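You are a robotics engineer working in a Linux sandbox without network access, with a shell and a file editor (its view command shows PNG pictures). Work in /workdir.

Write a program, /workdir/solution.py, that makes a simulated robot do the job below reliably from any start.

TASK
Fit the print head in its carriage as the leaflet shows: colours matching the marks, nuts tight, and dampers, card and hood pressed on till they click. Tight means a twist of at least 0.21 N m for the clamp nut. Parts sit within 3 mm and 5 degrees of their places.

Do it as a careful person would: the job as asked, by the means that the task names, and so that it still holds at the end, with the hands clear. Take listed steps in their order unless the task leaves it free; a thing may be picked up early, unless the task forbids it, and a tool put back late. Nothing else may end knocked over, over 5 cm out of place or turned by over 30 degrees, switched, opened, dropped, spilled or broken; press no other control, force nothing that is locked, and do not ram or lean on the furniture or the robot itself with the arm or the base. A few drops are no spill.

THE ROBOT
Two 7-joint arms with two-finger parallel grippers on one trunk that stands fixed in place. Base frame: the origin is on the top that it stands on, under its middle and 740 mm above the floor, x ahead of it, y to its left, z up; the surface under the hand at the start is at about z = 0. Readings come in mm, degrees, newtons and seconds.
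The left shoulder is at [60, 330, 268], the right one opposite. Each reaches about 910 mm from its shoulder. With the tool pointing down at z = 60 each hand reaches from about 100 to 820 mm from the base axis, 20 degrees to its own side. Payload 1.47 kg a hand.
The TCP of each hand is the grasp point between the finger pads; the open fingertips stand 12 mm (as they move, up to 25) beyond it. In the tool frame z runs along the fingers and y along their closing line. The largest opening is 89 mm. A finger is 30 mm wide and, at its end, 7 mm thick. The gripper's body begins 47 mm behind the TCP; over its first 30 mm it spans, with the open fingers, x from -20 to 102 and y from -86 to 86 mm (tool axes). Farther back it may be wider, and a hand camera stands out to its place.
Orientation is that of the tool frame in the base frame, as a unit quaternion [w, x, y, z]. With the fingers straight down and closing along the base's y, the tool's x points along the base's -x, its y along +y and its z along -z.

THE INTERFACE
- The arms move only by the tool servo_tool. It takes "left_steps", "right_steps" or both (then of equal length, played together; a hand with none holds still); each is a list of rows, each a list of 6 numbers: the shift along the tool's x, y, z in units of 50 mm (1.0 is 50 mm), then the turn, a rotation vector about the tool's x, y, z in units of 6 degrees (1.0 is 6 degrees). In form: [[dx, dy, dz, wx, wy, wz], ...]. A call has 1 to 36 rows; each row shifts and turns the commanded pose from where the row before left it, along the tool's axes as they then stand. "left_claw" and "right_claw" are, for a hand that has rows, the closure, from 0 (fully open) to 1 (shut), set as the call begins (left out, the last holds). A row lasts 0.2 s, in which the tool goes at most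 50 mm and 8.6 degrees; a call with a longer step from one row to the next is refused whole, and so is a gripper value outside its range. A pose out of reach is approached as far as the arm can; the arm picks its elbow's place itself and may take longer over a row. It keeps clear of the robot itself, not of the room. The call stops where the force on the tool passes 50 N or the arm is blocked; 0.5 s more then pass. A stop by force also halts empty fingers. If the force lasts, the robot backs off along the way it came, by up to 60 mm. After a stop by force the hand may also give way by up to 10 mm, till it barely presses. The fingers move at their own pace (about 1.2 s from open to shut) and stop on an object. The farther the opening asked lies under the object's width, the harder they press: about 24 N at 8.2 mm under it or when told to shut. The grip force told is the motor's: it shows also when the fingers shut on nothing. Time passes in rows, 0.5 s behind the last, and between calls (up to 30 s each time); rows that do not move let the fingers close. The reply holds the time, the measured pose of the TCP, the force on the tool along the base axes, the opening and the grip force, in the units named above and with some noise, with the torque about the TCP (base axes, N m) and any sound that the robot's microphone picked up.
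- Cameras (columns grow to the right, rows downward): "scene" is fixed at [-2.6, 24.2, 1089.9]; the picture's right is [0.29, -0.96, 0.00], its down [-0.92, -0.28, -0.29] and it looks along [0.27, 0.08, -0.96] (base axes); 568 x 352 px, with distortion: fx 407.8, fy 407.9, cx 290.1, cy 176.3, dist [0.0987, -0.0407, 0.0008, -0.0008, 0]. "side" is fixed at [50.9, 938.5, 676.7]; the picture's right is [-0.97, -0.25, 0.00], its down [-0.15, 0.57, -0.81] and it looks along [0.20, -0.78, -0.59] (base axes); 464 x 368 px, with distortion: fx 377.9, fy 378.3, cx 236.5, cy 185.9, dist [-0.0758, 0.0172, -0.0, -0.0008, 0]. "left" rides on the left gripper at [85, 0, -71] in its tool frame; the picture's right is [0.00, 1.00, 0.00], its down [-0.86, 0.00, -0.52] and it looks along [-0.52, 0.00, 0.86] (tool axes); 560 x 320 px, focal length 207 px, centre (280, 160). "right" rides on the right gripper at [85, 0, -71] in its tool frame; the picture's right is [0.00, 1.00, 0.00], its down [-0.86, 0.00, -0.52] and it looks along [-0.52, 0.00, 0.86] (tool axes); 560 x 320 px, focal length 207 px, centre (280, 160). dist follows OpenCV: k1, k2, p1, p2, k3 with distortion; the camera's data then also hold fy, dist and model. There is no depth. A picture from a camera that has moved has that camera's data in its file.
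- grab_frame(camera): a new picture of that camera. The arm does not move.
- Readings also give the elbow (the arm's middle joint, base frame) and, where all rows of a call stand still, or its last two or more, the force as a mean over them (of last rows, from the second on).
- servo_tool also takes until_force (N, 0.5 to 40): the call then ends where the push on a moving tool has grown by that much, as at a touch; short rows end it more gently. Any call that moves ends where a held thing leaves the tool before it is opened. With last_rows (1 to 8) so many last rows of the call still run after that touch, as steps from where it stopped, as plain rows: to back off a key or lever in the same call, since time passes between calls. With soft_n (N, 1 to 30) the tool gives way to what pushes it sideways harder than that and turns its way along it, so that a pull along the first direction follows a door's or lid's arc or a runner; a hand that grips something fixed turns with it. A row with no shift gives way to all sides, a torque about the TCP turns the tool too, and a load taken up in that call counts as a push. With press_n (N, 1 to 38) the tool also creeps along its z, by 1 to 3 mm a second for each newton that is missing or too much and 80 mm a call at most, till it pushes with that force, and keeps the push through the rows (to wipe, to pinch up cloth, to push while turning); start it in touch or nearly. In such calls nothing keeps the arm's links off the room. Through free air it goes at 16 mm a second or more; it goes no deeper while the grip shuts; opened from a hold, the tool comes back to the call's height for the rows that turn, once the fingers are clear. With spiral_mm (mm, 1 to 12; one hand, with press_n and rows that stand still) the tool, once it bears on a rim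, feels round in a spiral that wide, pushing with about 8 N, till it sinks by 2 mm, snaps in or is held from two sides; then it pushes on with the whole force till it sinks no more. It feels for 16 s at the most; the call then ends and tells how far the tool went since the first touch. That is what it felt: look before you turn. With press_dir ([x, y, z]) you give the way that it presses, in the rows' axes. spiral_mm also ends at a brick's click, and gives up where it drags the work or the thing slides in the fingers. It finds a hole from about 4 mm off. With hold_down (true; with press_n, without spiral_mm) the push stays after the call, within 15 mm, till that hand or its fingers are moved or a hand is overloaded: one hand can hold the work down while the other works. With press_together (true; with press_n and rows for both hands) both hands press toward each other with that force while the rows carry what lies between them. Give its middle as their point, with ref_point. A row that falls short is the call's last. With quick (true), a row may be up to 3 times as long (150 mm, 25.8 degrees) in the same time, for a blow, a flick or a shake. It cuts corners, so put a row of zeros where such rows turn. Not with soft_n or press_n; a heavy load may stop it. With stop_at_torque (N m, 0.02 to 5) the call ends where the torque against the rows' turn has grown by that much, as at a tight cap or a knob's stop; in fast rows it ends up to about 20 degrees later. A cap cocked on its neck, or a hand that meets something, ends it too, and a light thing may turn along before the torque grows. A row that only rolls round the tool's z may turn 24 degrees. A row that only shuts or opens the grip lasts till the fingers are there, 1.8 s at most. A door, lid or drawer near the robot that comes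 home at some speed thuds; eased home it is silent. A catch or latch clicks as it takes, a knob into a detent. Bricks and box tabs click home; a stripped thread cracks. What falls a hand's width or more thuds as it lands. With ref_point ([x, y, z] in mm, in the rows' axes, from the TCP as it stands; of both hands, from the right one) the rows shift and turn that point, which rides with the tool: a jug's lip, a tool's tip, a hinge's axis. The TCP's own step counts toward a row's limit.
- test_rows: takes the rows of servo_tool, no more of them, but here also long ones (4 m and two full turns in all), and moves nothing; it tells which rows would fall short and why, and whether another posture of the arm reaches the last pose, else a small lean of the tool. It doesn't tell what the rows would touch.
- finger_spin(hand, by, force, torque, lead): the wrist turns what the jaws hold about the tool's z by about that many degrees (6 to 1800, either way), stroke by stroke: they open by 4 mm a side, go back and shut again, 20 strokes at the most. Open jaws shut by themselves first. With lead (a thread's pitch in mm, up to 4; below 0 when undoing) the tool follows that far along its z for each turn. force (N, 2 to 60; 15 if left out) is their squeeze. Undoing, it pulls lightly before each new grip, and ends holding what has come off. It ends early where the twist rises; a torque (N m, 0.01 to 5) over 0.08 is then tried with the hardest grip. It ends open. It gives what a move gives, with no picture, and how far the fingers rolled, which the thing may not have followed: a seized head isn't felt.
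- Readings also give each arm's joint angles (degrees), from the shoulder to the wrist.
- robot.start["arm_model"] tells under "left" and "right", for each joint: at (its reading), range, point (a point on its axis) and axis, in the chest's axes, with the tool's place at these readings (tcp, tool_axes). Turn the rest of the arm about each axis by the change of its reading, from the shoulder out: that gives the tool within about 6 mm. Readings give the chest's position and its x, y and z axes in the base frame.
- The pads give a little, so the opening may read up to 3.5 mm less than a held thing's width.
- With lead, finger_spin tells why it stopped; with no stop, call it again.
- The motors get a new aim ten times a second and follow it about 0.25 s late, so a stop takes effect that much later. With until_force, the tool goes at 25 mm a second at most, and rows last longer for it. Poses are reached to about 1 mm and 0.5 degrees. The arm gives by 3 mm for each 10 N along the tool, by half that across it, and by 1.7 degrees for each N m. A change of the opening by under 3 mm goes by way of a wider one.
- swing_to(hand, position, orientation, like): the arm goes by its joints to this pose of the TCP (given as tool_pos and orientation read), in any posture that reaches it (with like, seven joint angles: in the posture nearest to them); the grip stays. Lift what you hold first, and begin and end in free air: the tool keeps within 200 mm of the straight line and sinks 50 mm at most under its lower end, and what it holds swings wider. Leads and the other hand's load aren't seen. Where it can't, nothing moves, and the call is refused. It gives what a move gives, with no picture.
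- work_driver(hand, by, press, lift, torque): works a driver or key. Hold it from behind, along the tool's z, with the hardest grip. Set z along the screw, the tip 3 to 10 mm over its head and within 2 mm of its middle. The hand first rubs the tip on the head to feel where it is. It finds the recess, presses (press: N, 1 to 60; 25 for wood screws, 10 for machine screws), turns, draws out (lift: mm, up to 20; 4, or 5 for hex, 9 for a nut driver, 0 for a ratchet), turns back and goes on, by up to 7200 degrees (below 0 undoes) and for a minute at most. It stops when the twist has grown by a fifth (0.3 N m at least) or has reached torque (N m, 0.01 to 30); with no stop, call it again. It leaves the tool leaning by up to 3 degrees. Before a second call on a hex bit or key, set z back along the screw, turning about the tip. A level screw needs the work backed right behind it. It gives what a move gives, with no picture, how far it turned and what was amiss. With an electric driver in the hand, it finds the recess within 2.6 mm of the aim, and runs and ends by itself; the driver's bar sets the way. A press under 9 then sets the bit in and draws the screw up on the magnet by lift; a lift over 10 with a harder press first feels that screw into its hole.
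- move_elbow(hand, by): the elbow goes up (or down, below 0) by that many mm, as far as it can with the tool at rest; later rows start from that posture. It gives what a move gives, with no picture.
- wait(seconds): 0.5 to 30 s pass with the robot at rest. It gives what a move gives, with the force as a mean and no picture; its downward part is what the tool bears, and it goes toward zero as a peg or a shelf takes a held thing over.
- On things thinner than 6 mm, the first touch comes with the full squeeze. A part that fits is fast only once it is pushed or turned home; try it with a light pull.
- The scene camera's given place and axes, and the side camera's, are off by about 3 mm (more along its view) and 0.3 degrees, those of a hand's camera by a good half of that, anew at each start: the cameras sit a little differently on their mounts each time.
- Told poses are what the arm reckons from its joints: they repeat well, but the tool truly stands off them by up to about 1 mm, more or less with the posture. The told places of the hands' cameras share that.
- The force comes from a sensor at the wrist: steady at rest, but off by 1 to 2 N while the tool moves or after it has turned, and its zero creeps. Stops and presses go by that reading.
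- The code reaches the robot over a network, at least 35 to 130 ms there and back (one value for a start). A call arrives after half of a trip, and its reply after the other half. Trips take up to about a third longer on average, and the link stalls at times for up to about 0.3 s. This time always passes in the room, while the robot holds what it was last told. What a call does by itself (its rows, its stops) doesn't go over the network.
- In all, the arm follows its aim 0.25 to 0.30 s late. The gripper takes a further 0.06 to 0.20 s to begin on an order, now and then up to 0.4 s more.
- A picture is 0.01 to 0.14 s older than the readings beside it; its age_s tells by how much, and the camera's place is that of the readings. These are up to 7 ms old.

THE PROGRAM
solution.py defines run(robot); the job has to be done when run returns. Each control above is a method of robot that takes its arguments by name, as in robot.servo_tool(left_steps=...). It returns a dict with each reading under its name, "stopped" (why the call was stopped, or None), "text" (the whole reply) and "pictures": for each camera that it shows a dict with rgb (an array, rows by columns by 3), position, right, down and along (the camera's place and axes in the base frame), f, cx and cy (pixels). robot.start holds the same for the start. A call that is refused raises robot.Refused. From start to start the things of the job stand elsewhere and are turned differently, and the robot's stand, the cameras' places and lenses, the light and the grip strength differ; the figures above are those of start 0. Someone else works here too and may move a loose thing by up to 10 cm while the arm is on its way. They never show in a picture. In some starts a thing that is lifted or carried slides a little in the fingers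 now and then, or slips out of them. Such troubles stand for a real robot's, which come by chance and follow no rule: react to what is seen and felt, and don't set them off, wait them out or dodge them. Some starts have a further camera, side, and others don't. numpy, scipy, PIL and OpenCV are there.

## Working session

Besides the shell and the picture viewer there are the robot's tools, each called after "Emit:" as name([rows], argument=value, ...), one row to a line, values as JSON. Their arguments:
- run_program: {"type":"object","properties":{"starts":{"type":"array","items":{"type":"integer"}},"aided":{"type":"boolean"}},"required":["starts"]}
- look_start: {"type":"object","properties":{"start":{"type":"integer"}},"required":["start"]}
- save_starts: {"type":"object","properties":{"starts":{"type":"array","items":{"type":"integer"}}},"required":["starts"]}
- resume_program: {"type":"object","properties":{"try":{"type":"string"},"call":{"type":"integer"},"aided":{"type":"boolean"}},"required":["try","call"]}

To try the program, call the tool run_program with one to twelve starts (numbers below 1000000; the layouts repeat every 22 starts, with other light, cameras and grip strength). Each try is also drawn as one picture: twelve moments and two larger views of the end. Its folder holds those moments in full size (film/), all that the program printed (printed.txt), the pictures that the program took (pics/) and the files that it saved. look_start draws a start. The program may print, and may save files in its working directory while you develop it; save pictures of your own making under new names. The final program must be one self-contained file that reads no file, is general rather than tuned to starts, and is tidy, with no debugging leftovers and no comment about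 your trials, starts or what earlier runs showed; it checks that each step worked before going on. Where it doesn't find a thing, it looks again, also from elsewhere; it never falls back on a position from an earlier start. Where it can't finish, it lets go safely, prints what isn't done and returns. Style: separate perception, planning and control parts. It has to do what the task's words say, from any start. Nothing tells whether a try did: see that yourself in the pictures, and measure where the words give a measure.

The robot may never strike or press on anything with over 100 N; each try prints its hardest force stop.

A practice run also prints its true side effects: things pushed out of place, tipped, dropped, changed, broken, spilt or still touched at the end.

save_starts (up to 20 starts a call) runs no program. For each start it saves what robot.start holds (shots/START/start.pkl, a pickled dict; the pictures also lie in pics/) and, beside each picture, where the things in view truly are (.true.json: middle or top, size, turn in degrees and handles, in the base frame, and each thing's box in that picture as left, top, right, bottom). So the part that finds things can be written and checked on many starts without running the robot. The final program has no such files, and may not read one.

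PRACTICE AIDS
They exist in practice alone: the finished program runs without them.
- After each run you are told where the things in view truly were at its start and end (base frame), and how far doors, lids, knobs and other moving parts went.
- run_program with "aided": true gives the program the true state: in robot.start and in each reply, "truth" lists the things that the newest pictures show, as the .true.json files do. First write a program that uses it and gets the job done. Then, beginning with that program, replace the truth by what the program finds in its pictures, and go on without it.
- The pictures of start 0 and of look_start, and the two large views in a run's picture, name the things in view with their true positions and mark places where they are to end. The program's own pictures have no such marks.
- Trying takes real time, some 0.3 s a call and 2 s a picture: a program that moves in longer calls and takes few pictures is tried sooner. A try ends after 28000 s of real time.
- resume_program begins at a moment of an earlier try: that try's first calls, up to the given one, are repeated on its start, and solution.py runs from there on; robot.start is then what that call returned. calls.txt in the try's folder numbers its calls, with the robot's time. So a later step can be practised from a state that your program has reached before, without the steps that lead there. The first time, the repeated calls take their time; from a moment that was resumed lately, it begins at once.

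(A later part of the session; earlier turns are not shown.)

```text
truly, at the start (base frame, mm): print head middle [335.0, 423.0, 17.0], turned -108.0 degrees; clamp frame middle [484.0, 374.0, 7.0], turned -115.0 degrees; clamp nut middle [469.0, 108.0, 10.0], turned 150.0 degrees; clamp nut middle [176.0, 327.0, 10.0], turned -106.0 degrees; black damper middle [393.0, 59.0, 20.0], turned -116.0 degrees; cyan damper middle [292.0, -39.0, 20.0], turned 173.0 degrees; magenta damper middle [180.0, 113.0, 20.0], turned -18.0 degrees; yellow damper middle [242.0, 255.0, 20.0], turned -118.0 degrees; white damper middle [15.0, -117.0, 20.0], turned -151.0 degrees; driver card middle [48.0, -193.0, 23.0], turned -168.0 degrees; damper hood middle [689.0, 193.0, 19.0], turned -155.0 degrees; print head leaflet middle [510.0, -60.0, 133.0], turned -137.0 degrees; peg board middle [148.0, -14.0, 8.0], turned -135.0 degrees
truly, at the end (base frame, mm): print head middle [335.0, 423.0, 17.0], turned -108.0 degrees; clamp frame middle [484.0, 374.0, 7.0], turned -115.0 degrees; clamp nut middle [469.0, 108.0, 10.0], turned 150.0 degrees; clamp nut middle [176.0, 327.0, 10.0], turned -106.0 degrees; black damper middle [393.0, 59.0, 20.0], turned -116.0 degrees; cyan damper middle [292.0, -39.0, 20.0], turned 173.0 degrees; magenta damper middle [180.0, 113.0, 20.0], turned -18.0 degrees; yellow damper middle [242.0, 255.0, 20.0], turned -118.0 degrees; white damper middle [15.0, -117.0, 20.0], turned -151.0 degrees; driver card middle [48.0, -193.0, 23.0], turned -168.0 degrees; damper hood middle [689.0, 193.0, 19.0], turned -155.0 degrees; print head leaflet middle [510.0, -60.0, 133.0], turned -137.0 degrees
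swing right [ 232.1 -575.7  330. ] [458.4, -244.4, 389.6] [-55.  -53.2   0.  147.7   0.   65.5  -0. ] [6.1, -19.4, 6.3, 111.9, -0.9, 79.5, -81.4] 2.0 stopped (right hand): the force on the tool passed its limit at 50 N (the readings are from after the stop); the commanded pose is now the measured one
swing left [145.4  11.2 330. ] [144.9, 11.2, 329.4] [ 75.  -46.4   0.  144.6   0.   61.8  -0. ] [73.1, -46.4, 1.6, 144.7, 1.2, 61.6, -1.0] 3.6 None
swing left [366.4  72.9 330. ] [366.8, 73.0, 329.6] [ 40.  -38.7   0.  145.9  -0.   41.8  -0. ] [40.3, -38.5, -0.3, 145.7, -0.2, 42.1, 0.2] 1.5 None
swing left [460. 330. 330.] [459.9, 330.2, 330.1] [ -0.  -38.7   0.  145.9  -0.   41.8  -0. ] [0.2, -38.8, -0.3, 145.9, 0.0, 41.9, 0.1] 1.6 None
swing left [317.1 636.4 330. ] [317.0, 636.7, 329.6] [-50.  -38.7   0.  145.9  -0.   41.8  -0. ] [-49.0, -38.6, -0.9, 145.7, -0.8, 42.1, 0.7] 2.0 None
swing right [ 317.1 -636.4  330. ] [459.5, -244.7, 385.3] [-50.  -38.7   0.  145.9   0.   41.8   0. ] [5.4, -21.5, 8.7, 115.3, -4.4, 75.7, -74.8] 1.2 stopped (right hand): the force on the tool passed its limit at 57 N (the readings are from after the stop); the commanded pose is now the measured one
swing right [ 460. -330.  330.] [459.7, -238.1, 377.5] [  0.  -38.7   0.  145.9   0.   41.8   0. ] [4.8, -25.7, 10.7, 121.9, -5.4, 68.1, -57.3] 1.7 stopped (right hand): the force on the tool passed its limit at 50 N (the readings are from after the stop); the commanded pose is now the measured one
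swing right [366.4 -72.9 330. ] [366.1, -72.5, 330.0] [ 40.  -38.7   0.  145.9  -0.   41.8   0. ] [40.4, -38.9, -0.2, 146.1, -0.5, 41.5, 0.6] 2.0 None
swing right [145.4 -11.2 330. ] [145.3, -11.0, 330.1] [ 75.  -46.4   0.  144.6   0.   61.8  -0. ] [73.1, -46.3, 1.5, 144.5, 1.2, 61.8, -1.1] 1.5 None
swing right [ 400 -300  330] [391.7, -257.2, 330.4] [  5.  -26.8   0.  125.7   0.   81.1  95. ] [10.0, -28.4, 3.8, 127.2, -1.9, 79.7, 91.9] 2.6 stopped (right hand): the force on the tool passed its limit at 50 N (the readings are from after the stop); the commanded pose is now the measured one
T 27.929391384124756
T 27.929401397705078
cpu 0.032028913497924805

start 16: the program ran to its end; ended at 43 s after 43 calls; force stops 0; side effects: none; picture: runs/006_start16/film.png
truly, at the start (base frame, mm): print head middle [233.0, 499.0, 17.0], turned 10.0 degrees; clamp frame middle [392.0, 467.0, 7.0], turned -120.0 degrees; clamp nut middle [236.0, -6.0, 10.0], turned -4.0 degrees; clamp nut middle [148.0, 140.0, 10.0], turned 166.0 degrees; black damper middle [315.0, 89.0, 24.0], turned -162.0 degrees; cyan damper middle [166.0, 90.0, 20.0], turned 95.0 degrees; magenta damper middle [459.0, 50.0, 20.0], turned 97.0 degrees; yellow damper middle [275.0, 200.0, 23.0], turned 80.0 degrees; white damper middle [467.0, 140.0, 20.0], turned 69.0 degrees; driver card middle [460.0, -85.0, 23.0], turned -179.0 degrees; damper hood middle [599.0, 421.0, 19.0], turned 94.0 degrees; print head leaflet middle [622.0, 86.0, 133.0], turned -94.0 degrees; peg board middle [365.0, -55.0, 8.0], turned -90.0 degrees
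truly, at the end (base frame, mm): print head middle [233.0, 499.0, 17.0], turned 10.0 degrees; clamp frame middle [392.0, 467.0, 7.0], turned -120.0 degrees; clamp nut middle [236.0, -6.0, 10.0], turned -4.0 degrees; clamp nut middle [148.0, 140.0, 10.0], turned 166.0 degrees; black damper middle [315.0, 89.0, 24.0], turned -162.0 degrees; cyan damper middle [166.0, 90.0, 20.0], turned 95.0 degrees; magenta damper middle [459.0, 50.0, 20.0], turned 97.0 degrees; yellow damper middle [275.0, 200.0, 23.0], turned 80.0 degrees; white damper middle [467.0, 140.0, 20.0], turned 69.0 degrees; driver card middle [460.0, -85.0, 23.0], turned -179.0 degrees; damper hood middle [599.0, 421.0, 19.0], turned 94.0 degrees; peg board middle [365.0, -55.0, 8.0], turned -90.0 degrees
[ 232.1 -575.7  330. ] [231.5, -575.8, 329.9] [-55.  -53.2   0.  147.7   0.   65.5  -0. ] [-55.1, -53.5, 0.1, 148.0, -0.1, 65.3, 0.3] 3.3 None
swing left [145.4  11.2 330. ] [145.2, 10.6, 330.0] [ 75.  -46.4   0.  144.6   0.   61.8  -0. ] [73.2, -46.2, 1.3, 144.5, 1.5, 61.8, -1.4] 3.6 None
swing left [366.4  72.9 330. ] [366.4, 72.9, 329.5] [ 40.  -38.7   0.  145.9  -0.   41.8  -0. ] [40.6, -38.5, -0.6, 145.7, -0.3, 42.1, 0.2] 1.5 None
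swing left [460. 330. 330.] [460.1, 330.9, 329.6] [ -0.  -38.7   0.  145.9  -0.   41.8  -0. ] [0.3, -38.9, -0.4, 146.2, -0.1, 41.5, -0.1] 1.8 None
swing left [317.1 636.4 330. ] [317.5, 635.9, 330.4] [-50.  -38.7   0.  145.9  -0.   41.8  -0. ] [-48.9, -38.6, -0.8, 145.6, -1.1, 42.2, 1.1] 2.7 None
swing right [ 317.1 -636.4  330. ] [317.5, -636.4, 329.2] [-50.  -38.7   0.  145.9   0.   41.8   0. ] [-49.2, -38.6, -0.7, 145.8, -0.5, 42.0, 0.3] 1.4 None
swing right [ 460. -330.  330.] [460.3, -329.9, 330.1] [  0.  -38.7   0.  145.9   0.   41.8   0. ] [-0.1, -38.7, 0.0, 145.8, 0.2, 41.9, -0.2] 2.1 None
swing right [366.4 -72.9 330. ] [365.7, -72.6, 330.3] [ 40.  -38.7   0.  145.9  -0.   41.8   0. ] [40.2, -38.7, 0.0, 145.7, -0.6, 42.1, 0.6] 1.7 None
swing right [145.4 -11.2 330. ] [145.1, -11.1, 330.0] [ 75.  -46.4   0.  144.6   0.   61.8  -0. ] [73.0, -46.5, 1.6, 144.7, 1.4, 61.6, -0.9] 1.6 None
swing right [ 400 -300  330] [400.0, -300.4, 329.9] [  5.  -26.8   0.  125.7   0.   81.1  95. ] [4.8, -26.8, 0.1, 125.7, 0.2, 81.1, 95.2] 2.8 None
T 28.989316940307617
0 [-0.2  0.5  0. ] [ 0.16 -0.   -0.08] 25.8
0 [-0.2  0.5  0. ] [ 0.16 -0.   -0.08] 26.6
0 [-0.2  0.5  0. ] [ 0.16 -0.   -0.08] 27.4
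0.3 [-0.2  0.8  0. ] [ 0.16 -0.   -0.08] 28.3
0.3 [0.5 0.3 0. ] [ 0.16 -0.   -0.08] 29.1
0.3 [0.5 0.7 0. ] [ 0.16 -0.   -0.08] 30.0
0.3 [-0.2  0.2 -0.3] [ 0.16 -0.   -0.08] 30.8
-0.3 [-0.2 -0.  -0.3] [ 0.16 -0.   -0.08] 31.6
-0.3 [-0.2 -0.3 -0.3] [ 0.16 -0.   -0.08] 32.5
-0.3 [ 0.5  0.3 -0.3] [ 0.16 -0.   -0.08] 33.3
-0.3 [ 0.   0.5 -0.2] [ 0.16 -0.   -0.08] 34.2
0 [ 0.   0.4 -0.2] [ 0.16 -0.   -0.08] 35.0
0 [ 0.   0.4 -0.2] [ 0.16 -0.   -0.08] 35.8
2 [ 0.3  0.3 -0.4] [ 0.16 -0.   -0.08] 36.7
0 [ 0.3  0.4 -0.4] [ 0.16 -0.   -0.08] 37.5
-2 [ 0.1  0.6 -0.1] [ 0.16 -0.   -0.16] 38.3
0 [ 0.   0.5 -0.2] [ 0.08  0.08 -0.08] 39.2
10 [ 0.3  0.1 -0.5] [ 0.16 -0.   -0.16] 40.0
0 [ 0.3  0.3 -0.5] [ 0.16 -0.   -0.16] 40.9
-10 [-0.3  0.4  0.5] [ 0.    0.   -0.16] 41.7
0 [-0.3  0.5  0.5] [ 0.16 -0.   -0.08] 42.5
T 43.459102630615234
cpu 0.03110957145690918

start 17: the program ran to its end; ended at 38 s after 43 calls; force stops 4, the hardest at 62 N; side effects: none; picture: runs/006_start17/film.png
truly, at the start (base frame, mm): print head middle [332.0, 413.0, 17.0], turned -125.0 degrees; clamp frame middle [515.0, 365.0, 7.0], turned -139.0 degrees; clamp nut middle [178.0, -154.0, 10.0], turned -133.0 degrees; clamp nut middle [238.0, -76.0, 10.0], turned -138.0 degrees; black damper middle [170.0, 271.0, 20.0], turned 159.0 degrees; cyan damper middle [504.0, 189.0, 20.0], turned -58.0 degrees; magenta damper middle [189.0, 44.0, 30.0], turned 171.0 degrees; yellow damper middle [306.0, 305.0, 20.0], turned 125.0 degrees; white damper middle [468.0, 164.0, 20.0], turned -149.0 degrees; driver card middle [31.0, 140.0, 23.0], turned -105.0 degrees; damper hood middle [610.0, 246.0, 19.0], turned 112.0 degrees; print head leaflet middle [503.0, -45.0, 133.0],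 turned -130.0 degrees
truly, at the end (base frame, mm): print head middle [332.0, 413.0, 17.0], turned -125.0 degrees; clamp frame middle [515.0, 365.0, 7.0], turned -139.0 degrees; clamp nut middle [178.0, -154.0, 10.0], turned -133.0 degrees; clamp nut middle [238.0, -76.0, 10.0], turned -138.0 degrees; black damper middle [170.0, 271.0, 20.0], turned 159.0 degrees; cyan damper middle [504.0, 189.0, 20.0], turned -58.0 degrees; magenta damper middle [189.0, 44.0, 30.0], turned 171.0 degrees; yellow damper middle [306.0, 305.0, 20.0], turned 125.0 degrees; white damper middle [468.0, 164.0, 20.0], turned -149.0 degrees; driver card middle [31.0, 140.0, 23.0], turned -105.0 degrees; damper hood middle [610.0, 246.0, 19.0], turned 112.0 degrees; print head leaflet middle [503.0, -45.0, 133.0], turned -130.0 degrees
460. 330. 330.] [460.3, 330.5, 330.2] [ -0.  -38.7   0.  145.9  -0.   41.8  -0. ] [0.2, -38.6, -0.3, 145.7, 0.1, 42.0, -0.5] 1.6 None
swing left [317.1 636.4 330. ] [316.3, 637.1, 329.7] [-50.  -38.7   0.  145.9  -0.   41.8  -0. ] [-49.1, -38.8, -0.9, 145.9, -0.9, 41.8, 0.4] 1.8 None
swing right [ 317.1 -636.4  330. ] [491.6, -227.2, 391.7] [-50.  -38.7   0.  145.9   0.   41.8   0. ] [3.1, -13.7, 12.0, 106.8, -4.2, 77.5, -85.8] 1.3 stopped (right hand): the force on the tool passed its limit at 62 N (the readings are from after the stop); the commanded pose is now the measured one
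swing right [ 460. -330.  330.] [483.0, -222.9, 381.2] [  0.  -38.7   0.  145.9   0.   41.8   0. ] [2.2, -20.6, 14.4, 116.9, -6.0, 68.0, -65.1] 1.6 stopped (right hand): the force on the tool passed its limit at 50 N (the readings are from after the stop); the commanded pose is now the measured one
swing right [366.4 -72.9 330. ] [366.8, -72.9, 329.6] [ 40.  -38.7   0.  145.9  -0.   41.8   0. ] [40.3, -38.7, -0.4, 146.1, -0.1, 41.6, -0.1] 2.0 None
swing right [145.4 -11.2 330. ] [145.2, -11.0, 329.4] [ 75.  -46.4   0.  144.6   0.   61.8  -0. ] [73.2, -46.5, 1.5, 144.8, 1.3, 61.6, -1.0] 1.5 None
swing right [ 400 -300  330] [392.0, -255.7, 328.7] [  5.  -26.8   0.  125.7   0.   81.1  95. ] [10.0, -28.0, 3.9, 127.1, -1.7, 79.8, 91.7] 2.6 stopped (right hand): the force on the tool passed its limit at 50 N (the readings are from after the stop); the commanded pose is now the measured one
T 28.598623514175415
0 [-0.3  1.1  0.4] [-2.68 -1.54 12.34] 23.1
0 [-0.2  1.1  0.4] [-2.68 -1.54 12.18] 23.9
0 [-0.2  1.1  0.4] [-2.68 -1.54 12.18] 24.6
0.3 [-0.2  1.4  0.4] [-2.68 -1.54 12.18] 25.4
0.3 [-0.5  1.3  0.3] [-2.76 -1.46 12.34] 26.1
0.3 [-0.6  1.4  0.2] [-2.84 -1.38 12.34] 26.9
0.3 [-0.6  1.7  0.2] [-2.84 -1.54 12.34] 27.6
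-0.3 [-0.6  1.4  0.2] [-2.84 -1.54 12.34] 28.4
-0.3 [-0.6  1.1  0.2] [-2.84 -1.54 12.34] 29.1
-0.3 [-0.6  0.8  0.2] [-2.84 -1.54 12.34] 29.9
-0.3 [-0.4  0.8  0.2] [-2.68 -1.54 12.34] 30.7
0 [-0.4  0.7  0.2] [-2.68 -1.54 12.34] 31.4
0 [-0.4  0.7  0.2] [-2.68 -1.54 12.34] 32.2
2 [-0.3  2.3 -0.5] [-3.   -1.54 12.34] 32.9
0 [-0.3  2.2 -0.6] [-3.   -1.54 12.34] 33.7
-2 [-0.1  0.9  0.9] [-2.6  -1.46 12.27] 34.4
0 [-0.2  1.   0.7] [-2.6  -1.46 12.27] 35.2
10 [-0.7  8.2 -2. ] [-4.14 -1.71 12.84] 35.9
0 [-0.5  8.  -2.2] [-4.3  -1.7  12.75] 36.7
-10 [-0.2  0.6  0.3] [-2.84 -1.54 12.27] 37.4
0 [-0.3  0.9  0.5] [-2.76 -1.46 12.27] 38.2
T 41.50875687599182
cpu 0.031047582626342773
```

```bash
cd /workdir; ls runs; cat runs/*_start16/printed.txt | tail -36 | cut -c1-200; grep -h '^T ' runs/0*/printed.txt | tr '\n' ' '
```

```text
003_start0
004_start0
005_start16
006_start0
006_start1
006_start11
006_start13
006_start15
006_start16
006_start17
006_start2
006_start4
006_start6
006_start7
006_start8
spin t=266.9 p=[339.6, 135.3, 81.2] F=[-3.2, 0.9, 6.0] M=[-0.14, -0.49, 0.05] op=41.2 g=0.1 None ['fingers rolled: 890.0', 'strokes: 6']
{'name': 'clamp nut', 'centre': [340.0, 135.0, 58.0], 'size': [28.0, 28.0, 20.0], 'yaw': 4.0, 'tilt': 0, 'foot_top_z': [48.0, 68.0]}
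swing right [ 232.1 -575.7  330. ] [231.5, -575.8, 329.9] [-55.  -53.2   0.  147.7   0.   65.5  -0. ] [-55.1, -53.5, 0.1, 148.0, -0.1, 65.3, 0.3] 3.3 None
swing left [145.4  11.2 330. ] [145.2, 10.6, 330.0] [ 75.  -46.4   0.  144.6   0.   61.8  -0. ] [73.2, -46.2, 1.3, 144.5, 1.5, 61.8, -1.4] 3.6 None
swing left [366.4  72.9 330. ] [366.4, 72.9, 329.5] [ 40.  -38.7   0.  145.9  -0.   41.8  -0. ] [40.6, -38.5, -0.6, 145.7, -0.3, 42.1, 0.2] 1.5 None
swing left [460. 330. 330.] [460.1, 330.9, 329.6] [ -0.  -38.7   0.  145.9  -0.   41.8  -0. ] [0.3, -38.9, -0.4, 146.2, -0.1, 41.5, -0.1] 1.8 None
swing left [317.1 636.4 330. ] [317.5, 635.9, 330.4] [-50.  -38.7   0.  145.9  -0.   41.8  -0. ] [-48.9, -38.6, -0.8, 145.6, -1.1, 42.2, 1.1] 2.7 None
swing right [ 317.1 -636.4  330. ] [317.5, -636.4, 329.2] [-50.  -38.7   0.  145.9   0.   41.8   0. ] [-49.2, -38.6, -0.7, 145.8, -0.5, 42.0, 0.3] 1.4 None
swing right [ 460. -330.  330.] [460.3, -329.9, 330.1] [  0.  -38.7   0.  145.9   0.   41.8   0. ] [-0.1, -38.7, 0.0, 145.8, 0.2, 41.9, -0.2] 2.1 None
swing right [366.4 -72.9 330. ] [365.7, -72.6, 330.3] [ 40.  -38.7   0.  145.9  -0.   41.8   0. ] [40.2, -38.7, 0.0, 145.7, -0.6, 42.1, 0.6] 1.7 None
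swing right [145.4 -11.2 330. ] [145.1, -11.1, 330.0] [ 75.  -46.4   0.  144.6   0.   61.8  -0. ] [73.0, -46.5, 1.6, 144.7, 1.4, 61.6, -0.9] 1.6 None
swing right [ 400 -300  330] [400.0, -300.4, 329.9] [  5.  -26.8   0.  125.7   0.   81.1  95. ] [4.8, -26.8, 0.1, 125.7, 0.2, 81.1, 95.2] 2.8 None
T 28.989316940307617
0 [-0.2  0.5  0. ] [ 0.16 -0.   -0.08] 25.8
0 [-0.2  0.5  0. ] [ 0.16 -0.   -0.08] 26.6
0 [-0.2  0.5  0. ] [ 0.16 -0.   -0.08] 27.4
0.3 [-0.2  0.8  0. ] [ 0.16 -0.   -0.08] 28.3
0.3 [0.5 0.3 0. ] [ 0.16 -0.   -0.08] 29.1
0.3 [0.5 0.7 0. ] [ 0.16 -0.   -0.08] 30.0
0.3 [-0.2  0.2 -0.3] [ 0.16 -0.   -0.08] 30.8
-0.3 [-0.2 -0.  -0.3] [ 0.16 -0.   -0.08] 31.6
-0.3 [-0.2 -0.3 -0.3] [ 0.16 -0.   -0.08] 32.5
-0.3 [ 0.5  0.3 -0.3] [ 0.16 -0.   -0.08] 33.3
-0.3 [ 0.   0.5 -0.2] [ 0.16 -0.   -0.08] 34.2
0 [ 0.   0.4 -0.2] [ 0.16 -0.   -0.08] 35.0
0 [ 0.   0.4 -0.2] [ 0.16 -0.   -0.08] 35.8
2 [ 0.3  0.3 -0.4] [ 0.16 -0.   -0.08] 36.7
0 [ 0.3  0.4 -0.4] [ 0.16 -0.   -0.08] 37.5
-2 [ 0.1  0.6 -0.1] [ 0.16 -0.   -0.16] 38.3
0 [ 0.   0.5 -0.2] [ 0.08  0.08 -0.08] 39.2
10 [ 0.3  0.1 -0.5] [ 0.16 -0.   -0.16] 40.0
0 [ 0.3  0.3 -0.5] [ 0.16 -0.   -0.16] 40.9
-10 [-0.3  0.4  0.5] [ 0.    0.   -0.16] 41.7
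0 [-0.3  0.5  0.5] [ 0.16 -0.   -0.08] 42.5
T 43.459102630615234
cpu 0.03110957145690918
T 27.58023738861084 T 43.310808420181274 T 27.201480865478516 T 27.201491355895996 T 28.30934166908264 T 42.56933808326721 T 29.707056760787964 T 29.707066774368286 T 27.929391384124756 T 27.929401397705078 T 28.989316940307617 T 43.459102630615234 T 28.598623514175415 T 41.50875687599182 T 30.68081021308899 T 30.680821180343628 T 26.912322998046875 T 26.912338972091675 T 27.375404357910156 T 27.375415563583374 T 31.897616624832153 T 31.89762806892395 T 25.752731561660767 T 40.51536846160889 
```

```bash
cd /workdir && ls && ls src dev runs && wc -l src/* dev/* && cat src/00_head.py src/10_shape.py
```

```text
dev
pics
runs
shots
solution.py
src
start0
v
dev:
base0.py
e1.py
e2.py
e3.py
e3v.py
e4.py
e5.py
meas.py
mont.py

runs:
003_start0
004_start0
005_start16
006_start0
006_start1
006_start11
006_start13
006_start15
006_start16
006_start17
006_start2
006_start4
006_start6
006_start7
006_start8

src:
00_head.py
10_shape.py
12_things.py
20_view.py
   90 src/00_head.py
  139 src/10_shape.py
   38 src/12_things.py
  166 src/20_view.py
   90 dev/base0.py
   25 dev/e1.py
   30 dev/e2.py
   22 dev/e3.py
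   16 dev/e3v.py
   45 dev/e4.py
   24 dev/e5.py
   52 dev/meas.py
   13 dev/mont.py
  750 total
"""Fits a print head in its carriage: head, clamp frame, nuts, dampers, driver card, hood.

The file has five parts: geometry, shapes of the things, perception, planning and control;
the job itself comes last. Lengths are in mm, angles in degrees, poses are 4 x 4 matrices.
"""
import itertools
import math
from collections import namedtuple

import cv2
import numpy as np
from scipy.spatial.transform import Rotation

# ======================================================================================
# Geometry
# ======================================================================================

X, Y, Z = np.eye(3)


def unit(v):
    return v / np.linalg.norm(v, axis=-1, keepdims=True)


def norm(v):
    return float(np.linalg.norm(v))


def shift(x=0.0, y=0.0, z=0.0):
    pose = np.eye(4)
    pose[:3, 3] = x, y, z
    return pose


def turn(rotation_vector):
    pose = np.eye(4)
    pose[:3, :3] = cv2.Rodrigues(np.radians(np.asarray(rotation_vector, float)))[0]
    return pose


def flat_pose(x, y, yaw=0.0, z=0.0):
    return shift(x, y, z) @ turn(Z * yaw)


def inverse(pose):
    result = np.eye(4)
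    result[:3, :3] = pose[:3, :3].T
    result[:3, 3] = -pose[:3, :3].T @ pose[:3, 3]
    return result


def apply(pose, points):
    return np.asarray(points, float) @ pose[:3, :3].T + pose[:3, 3]


def place_of(pose):
    return pose[:3, 3]


def turn_of(pose):
    return Rotation.from_matrix(pose[:3, :3]).as_rotvec(degrees=True)


def yaw_of(pose):
    return math.degrees(math.atan2(pose[1, 0], pose[0, 0]))


def angle_between(a, b):
    return math.degrees(math.atan2(norm(np.cross(a, b)), float(np.dot(a, b))))


def turn_onto(a, b):
    """The shortest turn that takes direction a to direction b."""
    axis = np.cross(a, b)
    if norm(axis) < 1e-9:
        axis = np.cross(a, X if abs(a[0]) < 0.9 else Y)
    return turn(unit(axis) * angle_between(a, b))


def about(point, rotation):
    return shift(*point) @ rotation @ shift(*-np.asarray(point, float))


def wrap(angle, period=360.0):
    return (angle + period / 2) % period - period / 2


def box_corners(low, high):
    return np.array(list(itertools.product(*zip(low, high))), float)


# ======================================================================================
# Shapes
# ======================================================================================

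Solid = namedtuple("Solid", "low high paint axis")


def block(size_x, size_y, bottom, top, paint, x=0.0, y=0.0, axis=None):
    return Solid((x - size_x / 2, y - size_y / 2, bottom), (x + size_x / 2, y + size_y / 2, top), paint, axis)


def rod(diameter, bottom, top, paint, x=0.0, y=0.0):
    return block(diameter, diameter, bottom, top, paint, x, y, axis=2)


def ring(outer, inner, bottom, top, paint):
    wall_x, wall_y = (outer[0] - inner[0]) / 2, (outer[1] - inner[1]) / 2
    return [solid for side in (-1, 1) for solid in (
        block(outer[0], wall_y, bottom, top, paint, y=side * (outer[1] - wall_y) / 2),
        block(wall_x, outer[1], bottom, top, paint, x=side * (outer[0] - wall_x) / 2))]


# Colours of upward faces in a picture that is scaled so that the bench has its own colour.
PAINTS = {
    "bench": (190, 175, 148), "dark": (62, 62, 64), "black": (42, 41, 40), "steel": (185, 183, 178),
    "cream": (212, 205, 185), "grey": (140, 142, 145), "red": (178, 48, 35), "orange": (218, 115, 52),
    "cyan": (55, 150, 205), "magenta": (205, 70, 135), "yellow": (222, 190, 55), "white": (218, 215, 208),
    "green": (62, 135, 78), "brass": (175, 135, 45), "glass": (155, 150, 143), "slate": (108, 122, 135),
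    "label": (185, 175, 152),
}
PAINT = {name: index for index, name in enumerate(PAINTS)}
PALETTE = np.array(list(PAINTS.values()), np.float32)


class Shape:
    """A rigid thing made of painted blocks and rods that are square to its own axes."""

    def __init__(self, solids):
        self.solids = solids
        self.lows = np.array([s.low for s in solids], float)
        self.highs = np.array([s.high for s in solids], float)
        self.paints = np.array([PAINT[s.paint] for s in solids])
        self.low, self.high = self.lows.min(0), self.highs.max(0)
        self.middle = (self.low + self.high) / 2
        self.corners = box_corners(self.low, self.high)
        self.hulls = [self._hull(s) for s in solids]
        self.points = np.vstack(self.hulls)
        self._edges = {}

    @staticmethod
    def _circle(solid, count):
        """Unit vectors round a rod's axis, with that axis and the rod's radius."""
        a, b, axis = np.roll(np.eye(3), 2 - solid.axis, axis=0)
        angles = (np.arange(count)[:, None] + 0.5) * 2 * np.pi / count
        return a * np.cos(angles) + b * np.sin(angles), axis, a @ np.subtract(solid.high, solid.low) / 2

    @staticmethod
    def _ends(solid):
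        ends = np.tile(np.add(solid.low, solid.high) / 2, (2, 1))
        ends[:, solid.axis] = solid.low[solid.axis], solid.high[solid.axis]
        return ends

    def _hull(self, solid):
        if solid.axis is None:
            return box_corners(solid.low, solid.high)
        spokes, _, radius = self._circle(solid, 16)
        return np.vstack([end + radius * spokes for end in self._ends(solid)])

    @staticmethod
    def _line(a, b, spacing):
        count = max(1, round(norm(b - a) / spacing))
        return a + np.outer((np.arange(count) + 0.5) / count, b - a), np.tile(unit(b - a), (count, 1))

    def _fixed_edges(self, spacing):
        pieces = []
        for solid in self.solids:
            if solid.axis is None:
                corners = box_corners(solid.low, solid.high)
                pieces += [self._line(corners[i], corners[i | bit], spacing) for i in range(8) for bit in (1, 2, 4)
                           if not i & bit and norm(corners[i] - corners[i | bit]) > spacing]
            else:
                count = max(6, round(2 * np.pi * self._circle(solid, 1)[2] / spacing))
                spokes, axis, radius = self._circle(solid, count)
                pieces += [(end + radius * spokes, np.cross(axis, spokes)) for end in self._ends(solid)]
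        return np.vstack([p for p, _ in pieces]), np.vstack([t for _, t in pieces])

    def edges(self, eye, spacing):
        """Points on all edges and outlines as seen from the eye, with the edges' directions."""
        if spacing not in self._edges:
            self._edges[spacing] = self._fixed_edges(spacing)
        pieces = [self._edges[spacing]]
        for solid in self.solids:
            if solid.axis is not None and solid.high[solid.axis] - solid.low[solid.axis] > spacing:
                (a, b), (_, axis, radius) = self._ends(solid), self._circle(solid, 1)
                aside = np.cross(axis, eye - a)
                if norm(aside) > radius:
                    share = radius / norm(aside)
                    for sign in (-1, 1):
                        spoke = share * np.cross(unit(aside), axis) + sign * math.sqrt(1 - share ** 2) * unit(aside)
                        pieces.append(self._line(a + radius * spoke, b + radius * spoke, spacing))
        return np.vstack([p for p, _ in pieces]), np.vstack([t for _, t in pieces])

    def cast(self, eye, rays):
        """For each unit ray: the distance to the first opaque face, its paint and normal, and that to glass."""
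        count = len(rays)
        depth, glass = np.full(count, np.inf), np.full(count, np.inf)
        paint, normal = np.zeros(count, int), np.zeros((count, 3))
        slopes = 1 / np.where(np.abs(rays) < 1e-9, 1e-9, rays)
        a, b = (self.low - eye) * slopes, (self.high - eye) * slopes
        near = np.flatnonzero(np.maximum(a, b).min(1) >= np.maximum(np.minimum(a, b).max(1), 0))
        rays, slopes = rays[near], slopes[near].T
        for solid, low, high, colour in zip(self.solids, self.lows, self.highs, self.paints) if len(near) else ():
            a, b = (low - eye)[:, None] * slopes, (high - eye)[:, None] * slopes
            entries, leave = np.minimum(a, b), np.maximum(a, b).min(0)
            enter = entries.max(0)
            hit = np.flatnonzero((leave > enter) & (enter > 0))
            if not len(hit):
                continue
            enter, ray = enter[hit], rays[hit]
            face = -np.eye(3)[entries[:, hit].argmax(0)] * np.sign(ray)
            if solid.axis is not None:
                radial = 1 - np.eye(3)[solid.axis]
                offset, flat, radius = (eye - (low + high) / 2) * radial, ray * radial, (high - low) @ radial / 4
                square, half = np.maximum((flat * flat).sum(1), 1e-12), flat @ offset
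                inside = half ** 2 - square * (offset @ offset - radius ** 2)
                root = np.sqrt(np.maximum(inside, 0))
                first, second = (-half - root) / square, (root - half) / square
                face = np.where((first > enter)[:, None], (offset + flat * first[:, None]) / radius, face)
                enter = np.maximum(first, enter)
                enter[(inside <= 0) | (enter >= np.minimum(second, leave[hit]))] = np.inf
            index = near[hit]
            if colour == PAINT["glass"]:
                glass[index] = np.minimum(glass[index], enter)
            else:
                closer = enter < depth[index]
                depth[index[closer]], paint[index[closer]], normal[index[closer]] = enter[closer], colour, face[closer]
        return depth, paint, normal, glass
```

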